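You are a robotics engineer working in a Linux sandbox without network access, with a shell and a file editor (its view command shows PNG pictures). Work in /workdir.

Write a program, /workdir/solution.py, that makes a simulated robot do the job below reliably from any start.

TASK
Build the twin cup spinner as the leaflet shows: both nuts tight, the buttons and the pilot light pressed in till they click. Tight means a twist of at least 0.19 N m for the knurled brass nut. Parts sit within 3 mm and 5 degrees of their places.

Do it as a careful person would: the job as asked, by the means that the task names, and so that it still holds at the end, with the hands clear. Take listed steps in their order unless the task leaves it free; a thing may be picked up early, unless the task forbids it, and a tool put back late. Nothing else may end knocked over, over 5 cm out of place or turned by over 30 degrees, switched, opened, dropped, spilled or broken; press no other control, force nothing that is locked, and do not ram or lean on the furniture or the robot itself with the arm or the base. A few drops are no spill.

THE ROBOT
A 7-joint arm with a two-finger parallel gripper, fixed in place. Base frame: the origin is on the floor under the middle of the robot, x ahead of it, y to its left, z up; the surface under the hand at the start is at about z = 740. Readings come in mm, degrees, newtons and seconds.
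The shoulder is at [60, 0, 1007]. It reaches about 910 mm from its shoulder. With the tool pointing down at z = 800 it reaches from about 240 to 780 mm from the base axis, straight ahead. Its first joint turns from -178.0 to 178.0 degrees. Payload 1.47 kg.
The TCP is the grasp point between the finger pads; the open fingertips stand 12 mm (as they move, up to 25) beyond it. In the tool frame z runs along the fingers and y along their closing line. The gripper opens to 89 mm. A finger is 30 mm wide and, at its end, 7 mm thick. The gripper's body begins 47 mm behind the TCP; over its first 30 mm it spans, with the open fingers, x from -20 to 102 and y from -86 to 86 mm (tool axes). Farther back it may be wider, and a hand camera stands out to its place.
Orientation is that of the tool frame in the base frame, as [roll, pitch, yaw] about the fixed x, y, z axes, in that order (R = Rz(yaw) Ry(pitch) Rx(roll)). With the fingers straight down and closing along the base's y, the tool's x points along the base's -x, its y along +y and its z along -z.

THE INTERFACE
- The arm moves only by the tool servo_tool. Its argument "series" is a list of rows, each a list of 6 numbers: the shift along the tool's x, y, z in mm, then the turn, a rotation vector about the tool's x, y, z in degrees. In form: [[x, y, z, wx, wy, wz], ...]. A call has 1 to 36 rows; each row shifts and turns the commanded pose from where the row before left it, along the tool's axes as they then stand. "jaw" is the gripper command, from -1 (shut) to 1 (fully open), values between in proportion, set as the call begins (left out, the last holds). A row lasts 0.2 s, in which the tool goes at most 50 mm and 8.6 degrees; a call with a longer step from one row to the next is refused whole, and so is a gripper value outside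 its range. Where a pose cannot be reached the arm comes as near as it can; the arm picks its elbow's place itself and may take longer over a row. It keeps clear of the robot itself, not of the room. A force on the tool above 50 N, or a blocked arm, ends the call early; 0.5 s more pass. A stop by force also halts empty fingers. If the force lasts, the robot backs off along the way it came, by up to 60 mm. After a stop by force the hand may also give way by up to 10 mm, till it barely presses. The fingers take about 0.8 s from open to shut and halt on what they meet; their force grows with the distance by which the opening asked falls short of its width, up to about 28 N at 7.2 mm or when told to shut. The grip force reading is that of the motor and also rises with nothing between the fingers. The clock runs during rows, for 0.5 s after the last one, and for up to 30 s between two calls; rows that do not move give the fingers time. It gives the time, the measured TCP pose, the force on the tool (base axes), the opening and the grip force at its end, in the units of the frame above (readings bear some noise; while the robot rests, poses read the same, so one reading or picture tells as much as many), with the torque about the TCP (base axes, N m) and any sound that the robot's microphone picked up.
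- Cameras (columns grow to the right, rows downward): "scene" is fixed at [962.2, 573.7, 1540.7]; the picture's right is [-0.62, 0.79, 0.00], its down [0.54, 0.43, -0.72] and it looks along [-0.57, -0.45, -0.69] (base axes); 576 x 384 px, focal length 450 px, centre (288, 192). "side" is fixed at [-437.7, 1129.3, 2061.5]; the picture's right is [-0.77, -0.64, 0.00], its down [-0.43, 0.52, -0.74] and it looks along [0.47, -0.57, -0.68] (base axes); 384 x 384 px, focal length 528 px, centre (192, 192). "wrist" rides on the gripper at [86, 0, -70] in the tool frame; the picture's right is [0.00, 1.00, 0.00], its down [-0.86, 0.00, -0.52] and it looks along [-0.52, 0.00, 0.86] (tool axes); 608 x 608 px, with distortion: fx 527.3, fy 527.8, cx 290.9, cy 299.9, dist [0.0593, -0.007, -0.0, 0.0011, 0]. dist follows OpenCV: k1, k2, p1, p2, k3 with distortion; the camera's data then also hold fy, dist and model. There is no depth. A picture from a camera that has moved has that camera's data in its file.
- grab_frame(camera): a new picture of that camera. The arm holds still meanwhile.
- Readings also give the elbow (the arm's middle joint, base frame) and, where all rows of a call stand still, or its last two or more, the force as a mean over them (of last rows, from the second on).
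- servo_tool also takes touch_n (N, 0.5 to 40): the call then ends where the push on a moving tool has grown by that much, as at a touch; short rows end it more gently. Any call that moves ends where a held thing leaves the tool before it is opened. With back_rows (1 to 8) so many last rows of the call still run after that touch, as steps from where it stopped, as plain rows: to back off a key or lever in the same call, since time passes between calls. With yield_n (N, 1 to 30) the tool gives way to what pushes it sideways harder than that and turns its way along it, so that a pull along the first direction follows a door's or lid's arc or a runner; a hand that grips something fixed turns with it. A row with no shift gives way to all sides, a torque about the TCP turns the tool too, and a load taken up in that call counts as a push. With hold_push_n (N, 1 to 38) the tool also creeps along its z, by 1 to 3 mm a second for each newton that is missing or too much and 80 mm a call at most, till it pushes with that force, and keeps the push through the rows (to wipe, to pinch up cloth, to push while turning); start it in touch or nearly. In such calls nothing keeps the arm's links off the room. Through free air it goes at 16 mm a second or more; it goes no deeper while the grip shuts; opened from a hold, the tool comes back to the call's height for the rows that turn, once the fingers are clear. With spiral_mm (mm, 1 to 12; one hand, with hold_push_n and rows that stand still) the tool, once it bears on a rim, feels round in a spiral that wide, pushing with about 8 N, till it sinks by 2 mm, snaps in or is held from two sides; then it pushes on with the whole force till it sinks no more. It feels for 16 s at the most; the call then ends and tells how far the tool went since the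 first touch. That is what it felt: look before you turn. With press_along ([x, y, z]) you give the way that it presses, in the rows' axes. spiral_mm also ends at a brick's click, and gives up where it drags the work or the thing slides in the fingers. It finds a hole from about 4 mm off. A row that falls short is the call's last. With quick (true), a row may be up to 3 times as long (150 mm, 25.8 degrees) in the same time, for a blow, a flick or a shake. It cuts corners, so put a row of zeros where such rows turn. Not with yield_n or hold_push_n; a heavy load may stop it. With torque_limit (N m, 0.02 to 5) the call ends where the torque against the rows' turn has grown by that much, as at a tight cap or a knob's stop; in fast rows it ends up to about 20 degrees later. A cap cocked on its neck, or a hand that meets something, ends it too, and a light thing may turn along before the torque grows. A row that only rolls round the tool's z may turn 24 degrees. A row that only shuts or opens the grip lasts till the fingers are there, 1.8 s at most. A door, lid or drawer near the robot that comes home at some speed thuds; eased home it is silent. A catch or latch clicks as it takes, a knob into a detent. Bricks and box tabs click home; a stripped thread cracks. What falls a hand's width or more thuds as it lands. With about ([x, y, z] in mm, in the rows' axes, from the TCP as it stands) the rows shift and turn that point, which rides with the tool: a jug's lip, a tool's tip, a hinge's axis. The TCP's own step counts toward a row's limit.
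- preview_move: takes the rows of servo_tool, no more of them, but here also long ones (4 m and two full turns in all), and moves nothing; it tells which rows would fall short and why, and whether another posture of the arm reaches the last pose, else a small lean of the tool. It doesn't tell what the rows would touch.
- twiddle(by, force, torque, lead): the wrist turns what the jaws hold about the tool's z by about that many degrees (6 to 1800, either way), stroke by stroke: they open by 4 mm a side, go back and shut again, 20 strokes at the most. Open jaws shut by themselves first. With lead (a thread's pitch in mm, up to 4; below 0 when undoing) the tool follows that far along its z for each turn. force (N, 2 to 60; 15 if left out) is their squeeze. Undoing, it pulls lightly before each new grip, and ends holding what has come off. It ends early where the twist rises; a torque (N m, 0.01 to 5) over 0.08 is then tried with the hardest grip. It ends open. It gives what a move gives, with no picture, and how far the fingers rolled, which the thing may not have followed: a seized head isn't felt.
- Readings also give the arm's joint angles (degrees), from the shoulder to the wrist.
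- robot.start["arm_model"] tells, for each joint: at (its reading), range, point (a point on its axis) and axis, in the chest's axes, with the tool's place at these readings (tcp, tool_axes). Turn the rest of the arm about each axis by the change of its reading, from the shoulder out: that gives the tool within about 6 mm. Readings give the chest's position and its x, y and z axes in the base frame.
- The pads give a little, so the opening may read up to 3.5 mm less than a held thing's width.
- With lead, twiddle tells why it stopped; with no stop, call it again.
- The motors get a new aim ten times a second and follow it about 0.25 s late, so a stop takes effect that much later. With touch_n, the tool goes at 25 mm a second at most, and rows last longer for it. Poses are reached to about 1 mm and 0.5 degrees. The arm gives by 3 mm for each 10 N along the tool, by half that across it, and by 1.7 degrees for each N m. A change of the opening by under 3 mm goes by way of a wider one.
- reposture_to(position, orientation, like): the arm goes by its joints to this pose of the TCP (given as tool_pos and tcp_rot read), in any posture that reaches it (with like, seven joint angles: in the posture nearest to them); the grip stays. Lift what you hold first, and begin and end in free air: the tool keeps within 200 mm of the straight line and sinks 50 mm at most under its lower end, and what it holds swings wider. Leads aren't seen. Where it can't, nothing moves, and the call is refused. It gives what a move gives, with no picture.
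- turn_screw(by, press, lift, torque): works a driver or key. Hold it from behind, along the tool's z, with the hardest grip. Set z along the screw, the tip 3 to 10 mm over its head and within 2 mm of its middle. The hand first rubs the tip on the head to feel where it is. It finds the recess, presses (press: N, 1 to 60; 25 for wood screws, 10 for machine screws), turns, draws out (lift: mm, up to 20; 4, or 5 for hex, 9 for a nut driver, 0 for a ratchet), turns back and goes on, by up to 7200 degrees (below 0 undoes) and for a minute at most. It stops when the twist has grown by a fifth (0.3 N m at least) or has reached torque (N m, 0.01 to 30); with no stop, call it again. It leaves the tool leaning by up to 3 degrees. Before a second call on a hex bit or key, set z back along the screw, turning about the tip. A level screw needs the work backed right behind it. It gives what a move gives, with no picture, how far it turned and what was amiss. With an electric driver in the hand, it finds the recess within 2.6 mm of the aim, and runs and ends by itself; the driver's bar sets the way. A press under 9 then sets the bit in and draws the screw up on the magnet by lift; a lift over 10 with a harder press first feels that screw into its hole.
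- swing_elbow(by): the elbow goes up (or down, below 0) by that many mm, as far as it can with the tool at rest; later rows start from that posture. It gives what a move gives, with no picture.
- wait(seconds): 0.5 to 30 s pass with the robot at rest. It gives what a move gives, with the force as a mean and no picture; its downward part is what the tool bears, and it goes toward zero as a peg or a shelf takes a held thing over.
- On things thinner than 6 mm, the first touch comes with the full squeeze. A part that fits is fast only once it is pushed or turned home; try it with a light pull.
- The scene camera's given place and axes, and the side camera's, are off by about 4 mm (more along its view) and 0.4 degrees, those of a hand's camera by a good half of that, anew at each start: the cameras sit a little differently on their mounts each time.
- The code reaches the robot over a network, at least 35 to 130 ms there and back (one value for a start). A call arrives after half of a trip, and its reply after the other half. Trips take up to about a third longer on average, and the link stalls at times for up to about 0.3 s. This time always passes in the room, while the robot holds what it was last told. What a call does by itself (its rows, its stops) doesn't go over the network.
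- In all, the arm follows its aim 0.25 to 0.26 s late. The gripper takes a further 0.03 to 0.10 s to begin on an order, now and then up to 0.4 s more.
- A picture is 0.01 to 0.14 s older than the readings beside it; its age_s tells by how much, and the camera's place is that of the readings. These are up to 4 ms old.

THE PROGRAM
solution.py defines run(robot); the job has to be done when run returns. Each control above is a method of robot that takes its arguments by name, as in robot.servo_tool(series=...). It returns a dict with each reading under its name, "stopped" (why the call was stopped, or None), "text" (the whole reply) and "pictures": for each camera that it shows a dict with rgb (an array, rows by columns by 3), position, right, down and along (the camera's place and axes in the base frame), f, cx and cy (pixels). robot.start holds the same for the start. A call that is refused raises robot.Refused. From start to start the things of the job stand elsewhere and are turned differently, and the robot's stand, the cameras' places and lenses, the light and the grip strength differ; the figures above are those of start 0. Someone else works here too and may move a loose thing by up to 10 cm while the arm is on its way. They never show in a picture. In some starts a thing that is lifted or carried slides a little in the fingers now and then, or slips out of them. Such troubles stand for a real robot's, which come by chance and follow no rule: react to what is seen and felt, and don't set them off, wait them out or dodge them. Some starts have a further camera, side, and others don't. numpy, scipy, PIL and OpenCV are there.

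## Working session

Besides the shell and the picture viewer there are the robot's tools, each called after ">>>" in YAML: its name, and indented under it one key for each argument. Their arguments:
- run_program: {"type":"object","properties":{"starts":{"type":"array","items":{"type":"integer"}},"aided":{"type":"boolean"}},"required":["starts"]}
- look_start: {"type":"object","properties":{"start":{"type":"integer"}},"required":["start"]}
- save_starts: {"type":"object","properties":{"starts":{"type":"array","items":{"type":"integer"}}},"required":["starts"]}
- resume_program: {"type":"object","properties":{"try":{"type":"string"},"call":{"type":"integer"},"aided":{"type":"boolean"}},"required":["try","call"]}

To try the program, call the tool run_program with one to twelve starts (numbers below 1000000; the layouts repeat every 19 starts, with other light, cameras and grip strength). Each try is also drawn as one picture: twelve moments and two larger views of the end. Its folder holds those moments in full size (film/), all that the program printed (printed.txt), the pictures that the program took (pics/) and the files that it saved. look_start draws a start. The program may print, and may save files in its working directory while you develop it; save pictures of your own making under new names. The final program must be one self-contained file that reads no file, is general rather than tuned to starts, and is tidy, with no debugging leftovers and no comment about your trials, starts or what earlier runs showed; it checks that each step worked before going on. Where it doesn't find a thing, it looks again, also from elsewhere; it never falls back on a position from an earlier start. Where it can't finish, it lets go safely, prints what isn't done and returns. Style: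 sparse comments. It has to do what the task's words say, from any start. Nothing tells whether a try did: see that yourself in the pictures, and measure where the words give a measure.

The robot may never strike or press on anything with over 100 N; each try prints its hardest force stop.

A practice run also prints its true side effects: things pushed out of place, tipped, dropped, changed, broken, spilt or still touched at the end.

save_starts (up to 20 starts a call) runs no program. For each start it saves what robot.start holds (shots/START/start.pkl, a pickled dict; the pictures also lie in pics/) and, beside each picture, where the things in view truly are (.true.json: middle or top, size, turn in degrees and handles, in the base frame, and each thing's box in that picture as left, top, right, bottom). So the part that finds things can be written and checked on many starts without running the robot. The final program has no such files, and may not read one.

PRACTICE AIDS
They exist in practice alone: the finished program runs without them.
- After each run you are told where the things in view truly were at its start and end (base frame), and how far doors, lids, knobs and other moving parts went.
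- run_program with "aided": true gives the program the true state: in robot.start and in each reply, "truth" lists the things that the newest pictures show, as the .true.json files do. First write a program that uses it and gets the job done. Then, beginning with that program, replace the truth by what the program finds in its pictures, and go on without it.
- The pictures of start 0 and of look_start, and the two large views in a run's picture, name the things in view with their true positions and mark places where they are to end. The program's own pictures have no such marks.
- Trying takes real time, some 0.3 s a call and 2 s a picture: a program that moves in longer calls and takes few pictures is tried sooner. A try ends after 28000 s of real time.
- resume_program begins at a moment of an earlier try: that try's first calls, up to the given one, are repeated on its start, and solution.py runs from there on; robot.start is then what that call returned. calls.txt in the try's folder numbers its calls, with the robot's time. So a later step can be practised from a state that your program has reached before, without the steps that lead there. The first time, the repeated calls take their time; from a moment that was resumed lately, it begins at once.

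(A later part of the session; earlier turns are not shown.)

```bash
cd /workdir && ls src dev && wc -l src/*.py && cat build.py && grep -n "seat" src/*.py
```

```text
dev:
adj.py
base.py
cal
data.py
drop.py
ed.py
falls.py
h.py
hook.py
k.py
lg.py
measure.py
mont.py
mount0.npy
old_see.py
prev.py
rep.py
slips.py
spirals.py
src_bak_012
src_bak_015
src_bak_018
src_bak_020
src_bak_021
src_bak_022
src_bak_023
survey_prog.py
t1.py
t10.py
t11.py
t12.py
t13.py
t14.py
t15.py
t15b.py
t16.py
t17.py
t18.py
t19.py
t2.py
t20.py
t21.py
t22.py
t23.py
t24.py
t3.py
t30.py
t31.py
t32.py
t33.py
t34.py
t4.py
t5.py
t6.py
t7.py
t8.py
t9.py
tri.py
x1.py

src:
a_geom.py
b_shape.py
c_parts.py
d_see.py
e_kinds.py
f_kin.py
g_bench.py
h_plan.py
i_job.py
    89 src/a_geom.py
   156 src/b_shape.py
    77 src/c_parts.py
   243 src/d_see.py
   170 src/e_kinds.py
   256 src/f_kin.py
   249 src/g_bench.py
   242 src/h_plan.py
   539 src/i_job.py
  2021 total
"""build.py final | dev [stop=N] [skip=a,b] [resume=RUN:i]"""
import sys,glob,re,pickle,ast
src=''.join(open(f).read() for f in sorted(glob.glob('/workdir/src/*.py')))
o=dict(a.split('=') for a in sys.argv[2:])
if sys.argv[1]=='final':
    lines=src.split('\n')
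    for n in ast.walk(ast.parse(src)):
        if isinstance(n,ast.Expr) and isinstance(n.value,ast.Call) and getattr(n.value.func,'id','')=='LOG':
            for i in range(n.lineno-1,n.end_lineno): lines[i]=None
    src='\n'.join(l for l in lines if l is not None)
else:
    R=None
    if 'resume' in o:
        r,i=o['resume'].split(':'); d=pickle.load(open(glob.glob(f'/workdir/runs/{r}/log.pkl')[0],'rb')); R=d['snap'][int(i)]; R['arm_model']=d['start']['arm_model']; print('resume call',R['call'])
    src+=f"\n\nSTOP_AT={o.get('stop',99)}\nSKIP=[{o.get('skip','')}]\nRESUME={R!r}\n"+open('/workdir/dev/hook.py').read()
    if 'extra' in o: src+=open(o['extra']).read()
compile(src,'s','exec'); open('/workdir/solution.py','w').write(src); print(len(src.split('\n')),'lines')
src/e_kinds.py:126:# How far a fastener stands over its seat before it is tightened or pressed.
src/i_job.py:194:    def check_seat(self, part, place, views):
src/i_job.py:288:    def ease_in(self, tool, seat, spiral):
src/i_job.py:293:            caught = max(seat, arm.height_over(tool) - 2.5)
src/i_job.py:301:            if not seat < arm.height_over(tool) < caught:
src/i_job.py:319:        seat = PROUD.get(kind, 0) + 2.2
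src/i_job.py:322:            groped |= self.ease_in(tool, seat, spiral)
src/i_job.py:324:            if norm(aside) < 4 and seat - 5.2 < height <= seat:
src/i_job.py:374:        arm, seat, height = self.arm, place.T[2, 3], part.T[2, 3]
src/i_job.py:376:            self.latest = tool = self.over(place, max(seat, height - 2 - 2.5 * k), 36, 6.5)
src/i_job.py:387:                self.check_seat(part, place, self.look_over((0, 50, 50)))
src/i_job.py:388:                if part.T[2, 3] < seat + 0.8:
src/i_job.py:465:                self.check_seat(part, place, views)
```

```bash
cd /workdir && cat src/i_job.py
```

```text
# ---------------------------------------------------------------- the job

TWISTS = (0.28, 0.28, 0.28, 0.27, 0.25, 0.22)  # in N m, for the rounds on a nut; a weak grip slips before the higher ones
FAILURES = (Trouble, ArithmeticError, ValueError)  # a fit can break down on a poor picture
FIXTURES = [(PLATE, np.eye(4)), (FURNITURE, np.eye(4))]
SURVEY = [(-140, 0), (-140, -210), (-140, -420), (70, -420), (-40, -310), (70, -200),
          (70, 210), (150, 350), (70, 450), (-40, 520), (-140, 420), (-40, 320), (-140, 210)]
OUTSKIRTS = [(-140, 600), (170, 560), (230, 250), (120, 60), (0, -60), (220, -420), (-40, -540)]


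class Part:
    """T is None while the part is lost; near is where it was last."""

    def __init__(self, kind):
        self.kind, self.T, self.near = kind, None, None

    @property
    def precarious(self):
        """Whether it lies aslant at the table's edge, from where it may creep off."""
        return (self.T is not None and gap(self.kind.levelled(self.T), self.T)[1] > 15
                and not on_table(apply(self.T, self.kind.shape.cloud), 5).all())

    def lose(self):
        self.T, self.near = None, self.T[:3, 3]


class Job:
    def __init__(self, robot):
        self.arm, self.places = Arm(robot), leaflet()
        self.parts = [Part(place.kind) for place in self.places]
        self.ground = Relief().plus(FIXTURES + [(RACKS, np.eye(4))])
        self.held = self.grasp = self.handled = None
        self.mirages, self.shunned, self.latest = [], [], np.eye(4)

    @property
    def loose(self):
        built = [place.part for place in self.places]
        return [part for part in self.parts if part not in built and part is not self.held]

    @property
    def undone(self):
        return [place for place in self.places if place.part is None]

    @property
    def load(self):
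        return [apply(self.grasp, self.held.kind.shape.cloud[::2])] if self.held else []

    def things(self, *but):
        return [(part.kind.shape, part.T) for part in self.parts
                if part.T is not None and part not in but and part is not self.held]

    def planner(self, *but):
        return Planner(self.arm, self.ground.plus(self.things(*but)), self.shunned)

    def overhead(self):
        """A planner that also keeps clear of parts not yet found; a fallen one may stand on end."""
        fallen = [1.6 * part.kind.shape.radius for part in self.parts if part.T is None and part.near is not None]
        return Planner(self.arm, Relief(np.maximum(self.ground.plus(self.things()).z, 110)), self.shunned, max(fallen, default=0))

    def withdraw(self):
        """Feels its way up and toward the middle of the arm's reach."""
        arm = self.arm
        outward = (arm.aim[:3, 3] - arm.shoulder) * (1, 1, 0)
        shift = np.clip(500 - norm(outward), -130, 130) * unit(outward) + max(0, 300 - arm.aim[2, 3]) * Z
        LOG("withdraw", SHOW(arm.aim), arm.reading["joint angles"])
        arm.touch(shifted(arm.aim, shift), 8, 5)

    def travel(self, goal, planner=None):
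        planner = planner or self.planner()
        try:
            first, legs = planner.way(goal, self.load)
        except Trouble:
            self.withdraw()
            first, legs = planner.way(goal, self.load)
        self.arm.move(first, 35)
        for leg in legs:
            self.arm.pursue(leg)
        self.arm.move(goal, 30)

    def look(self, planner, target, *wishes):
        self.latest = planner.viewpoint(np.array(target, float), *wishes)
        self.travel(self.latest, planner)
        self.arm.open(88)
        return self.arm.picture()

    # -------------------------------------------------------- finding things

    def find_plate(self):
        arm, camera = self.arm, self.arm.camera
        plate = Kind("plate", PLATE, SAME, [Z], [])
        arm.move(shifted(arm.aim, max(0, 1130 - arm.aim[2, 3]) * Z), 30)
        first = heading(arm.measured[:3, 3])
        for side in (0, -30, 30, -60, 60, -15, 15, -45, 45, -90, 90):
            camera.work = pose(R=turn(Z, first + side)) @ pose((560, 0, 740 - TABLE))
            try:
                arm.reposture(arm.solve([pose((-38, 0, 370), turn(Y, -31) @ FLIP)])[0][0])
            except Trouble:
                continue
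            view = arm.picture()
            fits = [fit(PLATE, T, [view], (9, 9, 9, 0.01, 0.01, 4), (10, 6, 3))
                    for T in Search(plate, [view], []).by_top(view, Z)]
            for T in best([(agreement(PLATE, T, [view]), T) for T in fits], 1):
                LOG("plate", side, agreement(PLATE, T, [view]), view.shows(apply(T, PLATE.edge)).mean())
                if agreement(PLATE, T, [view]) > 0.35 and view.shows(apply(T, PLATE.edge)).mean() > 0.6:
                    camera.work = camera.work @ T
                    return view
        raise Trouble("the plate was not found")

    def calibrate(self, views, overhead):
        """Finds the work frame and the camera's mount from the plate, seen from all sides."""
        camera = self.arm.camera
        for y, distance in ((0, 400), (90, 300), (-40, 300), (90, 300), (-40, 300), (90, 300), (0, 340)):
            views.append(self.look(overhead, (0, y, 20), (distance, distance + 50), (25, 45), views))
        camera.work = camera.work @ fit(PLATE, np.eye(4), views, (8, 8, 8, 0.01, 0.01, 2), (16, 10, 5, 3), mount_slack=(4, 0.6))
        board = np.array([(x, y, 0.0) for x in range(-190, -115, 5) for y in range(-400, 400, 5)])
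        logs = np.log(4 + np.vstack([view.colours(view.project(board))[view.shows(board)] for view in views]))
        wood = np.exp(np.median(logs - logs[:, 1:2], 0) + np.median(logs[:, 1])) - 4
        camera.gain = (WOOD / wood).astype(np.float32)

    def survey(self):
        camera, overhead = self.arm.camera, self.overhead()
        views = [self.find_plate()]
        self.calibrate(views, overhead)
        views += [self.look(overhead, (x, y, 0), (400, 360), (0, 7)) for x, y in SURVEY]
        self.spot(views, 0.3)
        camera.work = camera.work @ fit(PLATE, np.eye(4), views, (2, 2, 2, 0.01, 0.01, 1), (3, 2, 2),
                                        self.things(), mount_slack=(2, 0.3))
        if any(part.T is None for part in self.parts):
            self.spot(views + self.sweep(), 0.22)

    def sweep(self):
        overhead = self.overhead()
        return [self.look(overhead, (x, y, 0), (340, 380), (10, 22)) for x, y in SURVEY + OUTSKIRTS]

    def search(self, kind, views, *but):
        return Search(kind, views, FIXTURES + self.things(*but))

    def spot(self, views, least):
        """Seeks the loose parts that are lost, or that these pictures no longer show where they were."""
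        for part in self.loose:
            if part.T is not None:
                search = self.search(part.kind, views, part)
                if search.exposed(part.T) and search.rating(search.refined(part.T)) < 0.2:
                    part.lose()
        for kind in (hood, foam_arm, pan, button, pilot, post, tube, motor, nut, roller):
            lost = [part for part in self.loose if part.kind is kind and part.T is None]
            found = self.search(kind, views).run(len(lost)) if lost else []
            LOG("spot", kind.name, [(round(score, 2), T[:3, 3].round().tolist()) for score, T in found], skip=not lost)
            found = [(score * 0.7 ** sum(other is kind and norm(at - T[:3, 3]) < 15 for other, at in self.mirages), T)
                     for score, T in found]
            for part, T in zip(lost, best([row for row in found if row[0] > least], len(lost))):
                part.T = T

    def absent(self, part, views):
        """Whether the pictures show the spot where a part was, but not the part."""
        shape, others = part.kind.shape, FIXTURES + self.things(part)
        views = [view for view in views if view.shows(apply(part.T, shape.edge[::5]), others).mean() > 0.25]
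        return bool(views) and agreement(shape, part.T, views, others, 8) < 0.06

    def seek(self, part):
        """Looks again for a lost part, first around where it was and then everywhere."""
        overhead, views = self.overhead(), []
        if part.near is not None:
            for slants in ((0, 7), (18, 26), (18, 26), (18, 26)):
                views.append(self.look(overhead, part.near * (1, 1, 0), (380, 340), slants, views))
            self.spot(views, 0.36)
        if part.T is None:
            self.spot(views + self.sweep(), 0.18)
        if part.T is None:
            raise Trouble(f"a {part.kind.name} was not found")

    def inspect(self, part):
        """Finds the part's exact pose in close pictures, which it returns."""
        kind = part.kind
        for least in (0.38, 0.33, 0.28):
            if part.T is None:
                self.seek(part)
            planner, target, broadside = self.planner(), part.T[:3, 3], part.T[:3, 0] * (kind is hood)
            distances = 175 + 1.3 * kind.shape.radius + np.array([0, 45, 100])
            views = [self.look(planner, target, distances + 30, (10, 24), (), kind.shape.radius)]
            while len(views) < 5:
                views.append(self.look(planner, target, distances, (38, 52), views, kind.shape.radius, broadside))
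                T, score, lead = self.search(kind, views, part).settle(part.T)
                LOG("inspect", kind.name, SHOW(T), score, lead, views=views, T=T, T0=part.T, others=self.things(part), kind=kind.name)
                if score < 0.6 * least or (lead > (25 if kind is hood else 6.5) and score > least):
                    break
            if score > least:
                part.T = T
                return views
            self.mirages.append((kind, target))
            part.lose()
        raise Trouble(f"a {kind.name} could not be made out")

    def check_seat(self, part, place, views):
        shape, others = part.kind.close_up, FIXTURES + self.things(part)
        T = fit(shape, place.goal, views, (2, 2, 1, 1.5, 1.5, 3), (8, 4, 2), others)
        LOG("placed", part.kind.name, (T - place.T)[:3, 3], part.kind.apart(T, place.T), agreement(shape, T, views, others, 3),
            views=views, T=T, others=self.things(part), kind=part.kind.name)
        if agreement(shape, T, views, others, 3) < 0.4 or not place.holds(T):
            raise Trouble(f"the {part.kind.name} does not show in its place")
        part.T = T

    def look_over(self, target):
        """Pictures of the build from all sides; the work frame follows the plate if its board has slid."""
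        camera, overhead, others, views = self.arm.camera, self.overhead(), self.things(), []
        for slants in ((40, 52), (40, 52), (40, 52), (10, 24)):
            views.append(self.look(overhead, target, (300, 350), slants, views))
        T = fit(PLATE, np.eye(4), views, (6, 6, 0.01, 0.01, 0.01, 2), (16, 10, 5, 3, 2), others)
        LOG("board", SHOW(T), agreement(PLATE, T, views, others), agreement(PLATE, np.eye(4), views, others))
        if agreement(PLATE, T, views, others) > 1.12 * agreement(PLATE, np.eye(4), views, others):
            camera.work = camera.work @ T
        return views

    def audit(self):
        """Looks over the parts that only lie in their places, and marks those that have left them as undone."""
        views = self.look_over((0, -30, 35))
        for place in [place for place in self.places if place.part and place.kind in (post, roller, pan, foam_arm)]:
            search = self.search(place.kind, views, place.part)
            T = fit(place.kind.shape, place.goal, views, (2, 2, 1, 1.5, 1.5, 3), (8, 4, 2), search.others)
            score = agreement(place.kind.shape, T, views, search.others, 3)
            LOG("audit", place.kind.name, (T - place.T)[:3, 3], place.kind.apart(T, place.T), score, search.exposed(place.T),
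                views=views, T=T, others=self.things(place.part), kind=place.kind.name)
            if search.exposed(place.T) and (score < 0.15 or score > 0.4 and not place.holds(T)):
                place.part = None

    # -------------------------------------------------------- handling

    def take(self, part, move, views):
        arm, shape, others = self.arm, part.kind.close_up, FIXTURES + self.things(part)
        part.T, self.latest = move.start, move.start @ move.grip.T
        LOG("plan", part.kind.name, move.final, SHOW(self.latest), SHOW(move.target @ move.grip.T), move.grip.width, move.opening, move.grip.cost)
        arm.open(move.opening)
        self.travel(self.latest @ pose(-STANDOFF * Z))
        view = arm.picture()
        T = fit(shape, part.T, [view] + views, (1, 1, 1, 0.2, 0.2, 2), (5, 2), others)
        LOG("pregrasp", SHOW(inv(part.T) @ T), agreement(shape, T, [view], others, 4), views=[view], T=T, kind=part.kind.name)
        if agreement(shape, T, [view], others, 4) < 0.2 and view.shows(apply(T, shape.edge), others).mean() > 0.3:
            raise Trouble(f"the {part.kind.name} has moved")
        part.T, goal = T, T @ move.grip.T
        if arm.touch(goal, 6, 5) and gap(arm.tool, goal)[0] > 1.5:
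            raise Trouble(f"the fingers met something beside the {part.kind.name}")
        arm.open(0)
        LOG("closed", arm.width, move.grip.width, SHOW(inv(goal) @ arm.tool), arm.reading["ft_force"])
        if not (arm.holding and -4.5 < arm.width - move.grip.width < 2):
            arm.open(max(move.opening, arm.width + 6))
            raise Trouble(f"the fingers missed the {part.kind.name}")
        self.held = self.handled = part
        self.grasp = shifted(inv(move.grip.T), (inv(arm.tool) @ goal)[:3, 3] * (1, 0, 1))
        if arm.touch(shifted(arm.aim, 26 * Z), 18, 5):
            raise Trouble(f"the {part.kind.name} is caught")
        self.check_grasp()
        if gap(move.start, move.target)[0] > 150:
            LOG("inland", (self.planner().inland(self.load) - arm.aim)[:2, 3])
            arm.move(self.planner().inland(self.load), 25)

    def check_grasp(self):
        view, kind = self.arm.picture(), self.held.kind
        grasp, score = in_fingers(kind, self.grasp, view)
        LOG("inhand", SHOW(grasp @ inv(self.grasp))[3:], (grasp - self.grasp)[:3, 3], score, self.arm.width,
            views=[view], T=view.tool @ grasp, T0=view.tool @ self.grasp, kind=kind.name)
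        if not self.arm.holding or score < 0.2:
            raise Trouble(f"the {kind.name} is not in the fingers as it was")
        self.grasp = grasp

    def bring(self, target, entry):
        """Carries the part to just over its target; returns the tool pose that sets it there."""
        arm, kind = self.arm, self.held.kind
        self.latest = target @ inv(self.grasp)
        self.travel(shifted(self.latest, (entry + 18) * Z))
        self.check_grasp()
        tool = target @ inv(self.grasp)
        if arm.touch(shifted(tool, (entry + 3) * Z), 6, 4):
            raise Trouble(f"the {kind.name} met something on its way")
        foot = np.r_[target[:2, 3], apply(target, kind.shape.cloud)[:, 2].min()]
        arm.home_in(shifted(tool, (entry + 3) * Z), apply(inv(tool), foot))
        return tool

    def lower(self, tool):
        """Lowers the part till it bears on something."""
        arm, near = self.arm, shifted(tool, 22 * Z)
        if arm.height_over(tool) > 35:
            if arm.touch(near, 5, 2.5):
                return
            arm.home_in(near, np.zeros(3))
        arm.touch(shifted(tool, -5 * Z), 6)
        LOG("lower", (arm.tool - tool)[:3, 3], arm.reading["ft_force"], arm.reading["stopped"] is not None)

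    def ease_in(self, tool, seat, spiral):
        """Lowers the part, leans on it where it catches and feels round if it stays caught; tells whether it had to."""
        arm, groped = self.arm, False
        for _ in range(3):
            self.lower(tool)
            caught = max(seat, arm.height_over(tool) - 2.5)
            if arm.height_over(tool) > caught:
                arm.bear_down()
                LOG("leant", (arm.tool - tool)[:3, 3], TEXT(arm.reading))
            if arm.height_over(tool) > caught:
                groped = True
                arm.bear_down(spiral_mm=spiral)
                LOG("spiral", (arm.tool - tool)[:3, 3], TEXT(arm.reading))
            if not seat < arm.height_over(tool) < caught:
                break
        return groped

    def let_go(self):
        arm, part = self.arm, self.held
        opening = self.planner().jaws(arm.tool, arm.width, -1.5)[1] or arm.width + 6
        part.T, self.held = arm.tool @ self.grasp, None
        arm.open(opening)
        arm.move(arm.aim @ pose(-STANDOFF * Z), 10)

    def set_down(self, target):
        self.lower(self.bring(target, 2))
        self.let_go()

    def insert(self, target, place):
        """Sets the part into its place and returns pictures of it there."""
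        arm, kind, groped = self.arm, place.kind, False
        seat = PROUD.get(kind, 0) + 2.2
        for spiral in (2, 3, 4):
            tool = self.bring(target, place.entry)
            groped |= self.ease_in(tool, seat, spiral)
            *aside, height = (arm.tool - tool)[:3, 3]
            if norm(aside) < 4 and seat - 5.2 < height <= seat:
                self.let_go()
                return [arm.picture()] + (self.look_over((0, 50, 50)) if groped else [])
            arm.touch(shifted(arm.aim, (tool[2, 3] + place.entry + 10 - arm.aim[2, 3]) * Z), 18, 4)
        raise Trouble(f"the {kind.name} did not go in")

    def push(self, part, stroke):
        arm = self.arm
        self.latest = stroke[0]
        arm.open(0)
        self.travel(shifted(stroke[0], STANDOFF * Z))
        if arm.touch(stroke[0], 6, 5) or arm.touch(stroke[1], 12, 5):
            raise Trouble(f"the {part.kind.name} could not be pushed")
        arm.move(between(*stroke, 1 - 8 / gap(*stroke)[0]), 5)
        arm.move(shifted(arm.aim, STANDOFF * Z), 10)

    def over(self, place, height, opening, edge=0):
        """Brings the hand over a fastener, leaning only if it is far; returns the pose with the fingertips at this height."""
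        arm, point = self.arm, np.r_[place.goal[:2, 3], height]
        outward = pose(point, turn(Z, heading(point - arm.shoulder)))
        tool = outward @ pose(fingertip(opening) * Z, FLIP)
        if not arm.solve([shifted(tool, 40 * Z)])[1][0]:
            tool = outward @ pose(R=turn(Y, -15) @ FLIP) @ pose((edge, 0, -fingertip(opening)))
        arm.open(opening)
        self.travel(shifted(tool, 35 * Z))
        arm.move(shifted(tool, 17 * Z))
        arm.home_in(shifted(tool, 17 * Z), apply(inv(tool), point))
        return tool

    def twiddle(self, twist):
        stopped = self.arm.feel("twiddle", by=1800, torque=twist, lead=1)
        LOG("twiddle", self.arm.tool[:3, 3], self.arm.reading["joint angles"][2], TEXT(self.arm.reading))
        return "torque asked for" in (stopped or "")

    def wind(self, twist):
        """Turns a nut by strokes about the vertical, which a leaning hand can also make, till two in a row stall."""
        arm, middle, stalls = self.arm, self.arm.aim, 0
        for _ in range(12):
            back = np.linspace(heading((arm.aim @ inv(middle))[:3, 0]), 48, 9)
            arm.open(34)
            arm.follow([pose(middle[:3, 3], turn(Z, a) @ middle[:3, :3]) for a in back], 28)
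            arm.open(0)
            stalls = stalls + 1 if arm.twist(96, twist) else 0
            LOG("wind", _, arm.tool[:3, 3], TEXT(arm.reading))
            if stalls == 2:
                return True
        return False

    def tighten(self, part, place):
        """Runs a nut down in rounds, with the hand set anew for each, till the twist is reached."""
        arm, seat, height = self.arm, place.T[2, 3], part.T[2, 3]
        for k, twist in enumerate(TWISTS):
            self.latest = tool = self.over(place, max(seat, height - 2 - 2.5 * k), 36, 6.5)
            arm.touch(tool, 6, 3)
            arm.open(0)
            LOG("nut", (arm.tool - tool)[:3, 3], arm.width, arm.reading["ft_force"])
            if abs(arm.width - 24) > 3:
                raise Trouble("the fingers missed the nut")
            tight = self.twiddle(twist) if tool[2, 2] < -0.99 and k < 3 else self.wind(twist)
            part.T = place.T
            arm.open(38)
            arm.move(shifted(arm.aim, 35 * Z), 10)
            if tight:
                self.check_seat(part, place, self.look_over((0, 50, 50)))
                if part.T[2, 3] < seat + 0.8:
                    return
        raise Trouble("the nut did not come tight")

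    def press(self, part, place):
        """Presses on the cap with shut fingers till it clicks."""
        arm = self.arm
        tool = self.over(place, place.T[2, 3] + 10, 0, 14)
        for force in (16, 24, 34):
            if "snap" not in arm.heard:
                arm.move(shifted(tool, 10 * Z), 5)
                arm.touch(shifted(tool, -14 * Z), force)
                LOG("press", force, (arm.tool - tool)[:3, 3], TEXT(arm.reading))
        arm.move(shifted(tool, 40 * Z), 10)
        if "snap" not in arm.heard:
            raise Trouble(f"the {part.kind.name} did not click")
        part.T = place.goal

    # -------------------------------------------------------- the steps

    def neighbours(self, part, place):
        return best([(other.kind.shape.radius - min(gap(other.T, part.T)[0], gap(other.T, place.T)[0]), other)
                     for other in self.loose if other is not part and other.T is not None], 4)

    def clear_away(self, part):
        views = self.inspect(part)
        move = self.planner(part).transfer(part.kind, part.T)
        if move is None:
            return self.shove(part, None)
        self.take(part, move, views)
        self.set_down(move.target)

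    def shove(self, part, place):
        """Pushes a part that cannot be taken to where it can."""
        planner = self.planner(part)
        shoves = planner.shoves(part.kind, part.T)
        if not shoves:
            raise Trouble(f"there is no way to take the {part.kind.name}")
        ends = ((np.linalg.matrix_power(moved @ inv(part.T), times) @ part.T, (stroke, moved))
                for times in (1, 2, 3) for stroke, moved in shoves)
        helpful = (shove for T, shove in ends if planner.vacant(part.kind, T) and planner.transfer(part.kind, T, place))
        stroke, moved = next(helpful, shoves[0])
        LOG("shove", SHOW(stroke[0]), SHOW(stroke[1]), SHOW(moved))
        self.push(part, stroke)
        part.T = moved

    def fetch(self, part, place, views):
        """Makes one move toward having the part in its place; returns pictures if that was the last move."""
        for other in self.loose:
            if other.T is not None and self.absent(other, views):
                LOG("absent", other.kind.name, SHOW(other.T))
                other.lose()
                return self.seek(other)
        kind, neighbours = part.kind, self.neighbours(part, place)
        for other in neighbours:
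            if Relief().plus([(other.kind.shape, other.T)]).grown(2).room(apply(place.goal, kind.shape.cloud)) < 0:
                return self.clear_away(other)
        move = self.planner(part).transfer(kind, part.T, place)
        if move is None:
            for others in [[other] for other in neighbours] + [neighbours[:2], neighbours]:
                if others and self.planner(part, *others).transfer(kind, part.T, place):
                    return self.clear_away(others[0])
            return self.shove(part, place)
        self.take(part, move, views)
        return self.insert(move.target, place) if move.final else self.set_down(move.target)

    def build(self, place):
        part = min((part for part in self.loose if part.kind is place.kind),
                   key=lambda part: 1e4 if part.T is None else gap(part.T, place.T)[0])
        if place.tries == 1:
            self.arm.heard = ""
        views = self.inspect(part)
        if not place.holds(part.T):
            views = self.fetch(part, place, views)
            if not views:
                return
            if place.kind not in PROUD:
                self.check_seat(part, place, views)
        if place.kind is nut:
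            self.tighten(part, place)
        elif place.kind in PROUD and "snap" not in self.arm.heard:
            self.press(part, place)
        place.part = part

    def free_hand(self):
        """Puts back what the fingers still hold and draws them away."""
        arm, part = self.arm, self.held
        arm.call("wait", seconds=1)
        if part and arm.holding:
            with contextlib.suppress(Trouble):
                self.travel(shifted(part.T @ inv(self.grasp), 30 * Z))
        if part and arm.holding:
            with contextlib.suppress(Trouble):
                arm.touch(shifted(arm.aim, (TABLE - arm.aim[2, 3]) * Z), 5, 2)
            return self.let_go()
        if part:
            part.T, self.held = arm.tool @ self.grasp, None
            part.lose()
        if arm.holding and not arm.opening:
            arm.open(arm.width + 10)
        if arm.tool[2, 3] < 170:
            arm.touch(arm.aim @ pose(-STANDOFF * Z), 15, 5)

    def recover(self):
        """Frees the hand, finds the part that it had and looks over the build."""
        part, self.handled = self.handled, None
        with contextlib.suppress(*FAILURES):
            self.free_hand()
        if part in self.loose:
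            with contextlib.suppress(*FAILURES):
                self.inspect(part)
        with contextlib.suppress(*FAILURES):
            self.audit()

    @contextlib.contextmanager
    def attempt(self):
        try:
            yield
        except FAILURES as trouble:
            print(f"Trying again: {trouble}")
            LOG("TROUBLE", trouble)
            self.shunned.append(self.latest)
            self.recover()

    def work(self):
        self.survey()
        for part in self.parts * 3:
            if part.precarious:
                with self.attempt():
                    self.clear_away(part)
        while self.undone:
            place = self.undone[0]
            place.tries += 1
            if place.tries > 16:
                raise Trouble(f"the {place.kind.name} could not be built in")
            with self.attempt():
                self.build(place)
                if not self.undone:
                    self.audit()


def run(robot):
    job = Job(robot)
    try:
        job.work()
    except FAILURES as trouble:
        print(f"Giving up: {trouble}")
        job.recover()
    if job.undone:
        print("Not done:", ", ".join(place.kind.name for place in job.undone))
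    else:
        print("The spinner is built.")
```

```bash
cd /workdir && cat src/e_kinds.py; diff -r src dev/src_bak_023 && echo same
```

```text
# ---------------------------------------------------------------- kinds of parts

SPIN = [turn(Z, a) for a in range(0, 360, 15)]
SAME, HALF, QUARTERS, FLIP = SPIN[:1], SPIN[::12], SPIN[::6], turn(X, 180)
SPIN_AND_FLIP = SPIN + [FLIP @ S for S in SPIN]

STANDOFF = 50
MAKESHIFT = 120  # grips of this cost only serve to bring a part to a better spot

Grip = collections.namedtuple("Grip", "T width cost")


def grips(centres, axes, width, depths, offsets=(0,), cost=0.0):
    """Ways to take a part across an axis; depths are those of the fingertips past the centre, the best first."""
    return [Grip(pose(centre, frame_yz(axis, turn(axis, pitch) @ (-X if abs(axis[2]) > 0.1 else -Z)))
                 @ pose((offset, 0, depth - fingertip(width))), width, cost + 5 * k + abs(offset))
            for centre, axis, pitch, (k, depth), offset
            in itertools.product(centres, axes, range(0, 360, 15), enumerate(depths), offsets)]


def bezel_grips(height, width):
    return (grips([(0, 0, height)], [Y], width, (3.8, 5.5), (0, -5, 5, -9, 9))
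            + grips([(0, 0, height)], [Y], width, (2, 0.5), (0, -5, 5, -9, 9, -12, 12), cost=MAKESHIFT)
            + grips([(0, 0, -0.6)], [Z, -Z], 21, (5, 2, -1), (0, -9, 9), cost=MAKESHIFT))


@functools.lru_cache(None)
def swept(width, play):
    """Points of the fingers as they come in open and shut on a part."""
    return np.vstack([fingers(width).cloud, fingers(width + play // 2).edge, fingers(width + play).cloud]
                     + [fingers(width + play).edge - back * Z for back in (12, 30, STANDOFF)])


PALM_SWEPT = np.vstack([PALM.cloud, PALM.edge - STANDOFF * Z])


class Kind:
    """turns leave a part the same and lookalikes nearly so; rests point up once it has settled from up to tilt degrees."""

    def __init__(self, name, shape, turns, rests, grips, marks=(), lookalikes=(), flat_top=False, tilt=0, close_up=None):
        self.name, self.shape, self.turns, self.rests, self.all_grips = name, shape, np.array(turns), unit(rests), grips
        self.marks, self.lookalikes, self.flat_top, self.close_up = marks, lookalikes, flat_top, close_up or shape
        self.tilts = [turn(Y, a) for a in sorted(range(-tilt, tilt + 1, 15), key=abs)]
        self.round = len(turns) >= len(SPIN)

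    def grips(self):
        def clear(grip):
            points = apply(grip.T, swept(round(grip.width) + 2, 16))
            return (PALM.distance(apply(inv(grip.T), self.shape.edge)).min() > 3
                    and self.shape.distance(points[norm(points, axis=1) < self.shape.radius + 9]).min() > 0.3)
        return list(filter(clear, self.all_grips))

    def attitudes(self):
        if self.round or self.shape.radius > 100:
            ups = [turn(Y, a) @ Z for a in range(0, 181, 30)]
        else:
            ups = [unit(up) for up in itertools.product((0, 1, -1), repeat=3) if any(up)]
        distinct = {}
        for R in (S @ swing(up, Z) for up in ups for S in SPIN):
            distinct.setdefault(min(map(tuple, np.round(R @ self.turns + 1e-4, 2).reshape(-1, 9).tolist())), R)
        return list(distinct.values())

    def nearest(self, T, goal):
        """The pose that equals T by symmetry and is turned most like the goal."""
        R = T[:3, :3] @ self.turns
        R = R[(R * goal[:3, :3]).sum((1, 2)).argmax()]
        return pose(T[:3, 3], swing(goal[:3, 2], R[:, 2]) @ goal[:3, :3] if self.round else R)

    def levelled(self, T):
        """The pose tipped onto the nearest side that the part can rest on."""
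        up = max((self.rests @ self.turns).reshape(-1, 3), key=lambda up: T[2, :3] @ up)
        return pose(T[:3, 3], swing(T[:3, :3] @ up, Z) @ T[:3, :3])

    def apart(self, T, goal):
        R = self.nearest(T, goal)[:3, :3] @ goal[:3, :3].T
        return norm(T[:3, 3] - goal[:3, 3]), np.degrees(norm(rotvec(R)))


motor = Kind("motor", MOTOR, SAME, [Z, Y, -Y, X, -Z],
             grips([(-12, 0, 15)], [Y, -Y], 46, (12, 7, 3), (0, -6, 6))
             + grips([(-12, 0, 0), (-12, 0, -15)], [Y, -Y], 46, (8, 4), cost=20)
             + grips([(-12, 18 * a, 21 * b) for a in SIDES for b in SIDES], [X, -X], 20, (9, 6, 3), cost=60)
             + grips([(-12, y, 0) for y in (-12, 0, 12)], [Z, -Z], 52, (8, 3), cost=60)
             + grips([(-30, 0, 4)], [turn(X, a) @ Y for a in range(0, 360, 30)], 27, (5,), (-10, 10), cost=MAKESHIFT),
             marks=("brass", "black"), lookalikes=[turn(X, a) for a in (90, 180, 270)])
tube = Kind("spacer tube", TUBE, SPIN_AND_FLIP, [Z, X],
            grips([(0, 0, 36)], [Y], 14, (12, 8, 4.5), (0, -6, 6, -12, 12))
            + grips([(0, 0, z) for z in (0, 18, 36)], [Y], 14, (5, 1), cost=MAKESHIFT),
            flat_top=True)
hood = Kind("hood", HOOD, SAME, [Z, -Z, Y, -Y, -X, X],
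            grips([(0, 0, 36)], [X, -X], 53, (14, 8), (0, -20, 20))
            + grips([(0, y, 36 * s) for y in (-45, 0, 45) for s in SIDES], [X, -X], 53, (14,), cost=40)
            + grips([(0, 80 * a, 30 * b) for a in SIDES for b in SIDES], [X, -X], 53, (22, 14), cost=MAKESHIFT)
            + grips([(0, 98.5 * s, -45) for s in SIDES], [Y, -Y], 3, (13,), cost=MAKESHIFT)
            + grips([(0, 98.5 * s, -49) for s in SIDES], [Y, -Y], 3, (15,), (-7, 7), cost=MAKESHIFT + 15)
            + grips([(0, 98.5 * s, -49) for s in SIDES], [Y, -Y], 3, (17.5,), (-12.5, 12.5), cost=MAKESHIFT + 40),
            flat_top=True, lookalikes=[turn(Z, 180), FLIP, turn(Y, 180)])
nut = Kind("nut", NUT, SPIN, [Z, X, -Z],
           grips([(0, 0, 2)], [Y], 25.2, (5.5, 3.5), (0, -5, 5, -10, 10))
           + grips([(0, 0, 0)], [Z, -Z], 14, (7, 4, 0), (0, -8, 8), cost=10)
           + grips([(0, 0, 2)], [Y], 25.2, (3.5, 1), (0, -5, 5, -10, 10, -13, 13), cost=MAKESHIFT),
           marks=("brass",), lookalikes=[FLIP], flat_top=True, tilt=30, close_up=PLAIN_NUT)
button = Kind("button", BUTTON, SPIN, [Z, X, -Z], bezel_grips(0.8, 21), marks=("red", "black"), tilt=15)
pilot = Kind("pilot light", PILOT, SPIN, [Z, X, -Z], bezel_grips(1.2, 17), marks=("green", "black"), tilt=15)
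post = Kind("roller post", POST, HALF, [Z, X, Y, -Z],
            grips([(0, 0, 9)], [X], 10, (12, 7)) + grips([(0, 0, 10)], [Y], 42, (12, 7, 3), (0, -12, 12), cost=8)
            + grips([(0, 0, -10)], [Y], 42, (7, 3), (0, -12, 12), cost=20)
            + grips([(0, 0, -9), (0, 10, 0)], [X, -X], 10, (12, 7), cost=20),
            flat_top=True, lookalikes=[turn(X, a) for a in (90, 180, 270)])
roller = Kind("roller", ROLLER, SPIN_AND_FLIP, [X, Z],
              grips([(0, 0, 0)], [Z], 26.8, (7, 4), (0, -7, 7)) + grips([(0, 0, 0)], [Z], 26.8, (0,), (0, -12, 12), cost=40)
              + grips([(0, 0, 9.7)], [Y], 18, (4, 2), (0, -9, 9), cost=MAKESHIFT),
              marks=("yellow",), tilt=30)
pan = Kind("drip pan", PAN, HALF, [Z, -Z, X],
           grips([(0, 0, 2)], [Y], 54, (3.3, 1), (0, -10, 10)) + grips([(0, 0, 2)], [X], 80, (3.3,), (0, -12, 12), cost=60)
           + grips([(28, 0, 0), (-28, 0, 0)], [Y], 54, (4, 1), (0, -10, 10), cost=40),
           marks=("pink",), lookalikes=[FLIP], flat_top=True, tilt=60)
foam_arm = Kind("foam arm", FOAM_ARM, QUARTERS, [X],
                grips([(0, 0, -38)], [S @ Y for S in SPIN[:6]], 21.8, (8, 5))
                + grips([(0, 0, 56)], [S @ Y for S in SPIN[:6]], 47.6, (10,), cost=40)
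                + grips([(0, 0, 0)], [S @ Y for S in SPIN[:6]], 21.8, (8, 4), cost=40),
                marks=("orange",), lookalikes=[turn(Z, a) for a in (30, 60)])

# How far a fastener stands over its seat before it is tightened or pressed.
PROUD = {nut: 6.0, button: 1.2, pilot: 1.2}


class Place:
    """Where a part belongs; it is guided over the last entry mm, by the part at another place if it has a host."""

    def __init__(self, kind, at, R, entry, host=None):
        self.kind, self.T, self.entry, self.host = kind, pose(at, R), entry, host
        self.part, self.tries = None, 0

    def holds(self, T):
        """Whether a part at T sits here; a fastener may still stand proud."""
        proud = np.clip(T[2, 3] - self.T[2, 3], 0, PROUD.get(self.kind, 0))
        distance, twist = self.kind.apart(shifted(T, -proud * Z), self.T)
        return distance < 2.6 and twist < (10 if self.kind in PROUD else 4.5)

    @property
    def goal(self):
        if self.host is None or self.host.part is None:
            return self.T
        host = self.host.kind.nearest(self.host.part.T, self.host.T)
        mate = apply(self.T, (0, 0, -92)) if self.kind is foam_arm else self.T[:3, 3]
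        moved = (apply(host @ inv(self.host.T), mate) - mate) * (1, 1, 0)
        yaw = heading((host[:3, :3] @ self.host.T[:3, :3].T)[:, 0]) if self.kind is roller else 0
        return pose(self.T[:3, 3] + moved, turn(Z, yaw) @ self.T[:3, :3])


def leaflet():
    upright, across, lying = np.eye(3), turn(Z, -90), turn(X, 90)
    motors = [Place(motor, (-42 * s, 106, 62), across, 13) for s in SIDES]
    cover = Place(hood, (0, 124, 55), across, 112)
    posts = [Place(post, (-42 * s, -12, 29), across, 14) for s in SIDES]
    return [*motors,
            *(Place(tube, (-84 * s, 124, 53), upright, 112) for s in SIDES),
            cover,
            *(Place(nut, (-84 * s, 124, 111), upright, 14) for s in SIDES),
            Place(pilot, (0, 124, 107.1), upright, 8, cover),
            *(Place(button, (-38 * s, 124, 107.6), upright, 8, cover) for s in SIDES),
            *posts,
            *(Place(roller, (host.T[0, 3] - 11 * s, -12, 47.5), lying, 13, host) for host in posts for s in SIDES),
            *(Place(pan, (-42 * s, -86, 14), across, 5) for s in SIDES),
            *(Place(foam_arm, (host.T[0, 3], -16.7, 64), lying, 13, host) for host in motors)]


same
```

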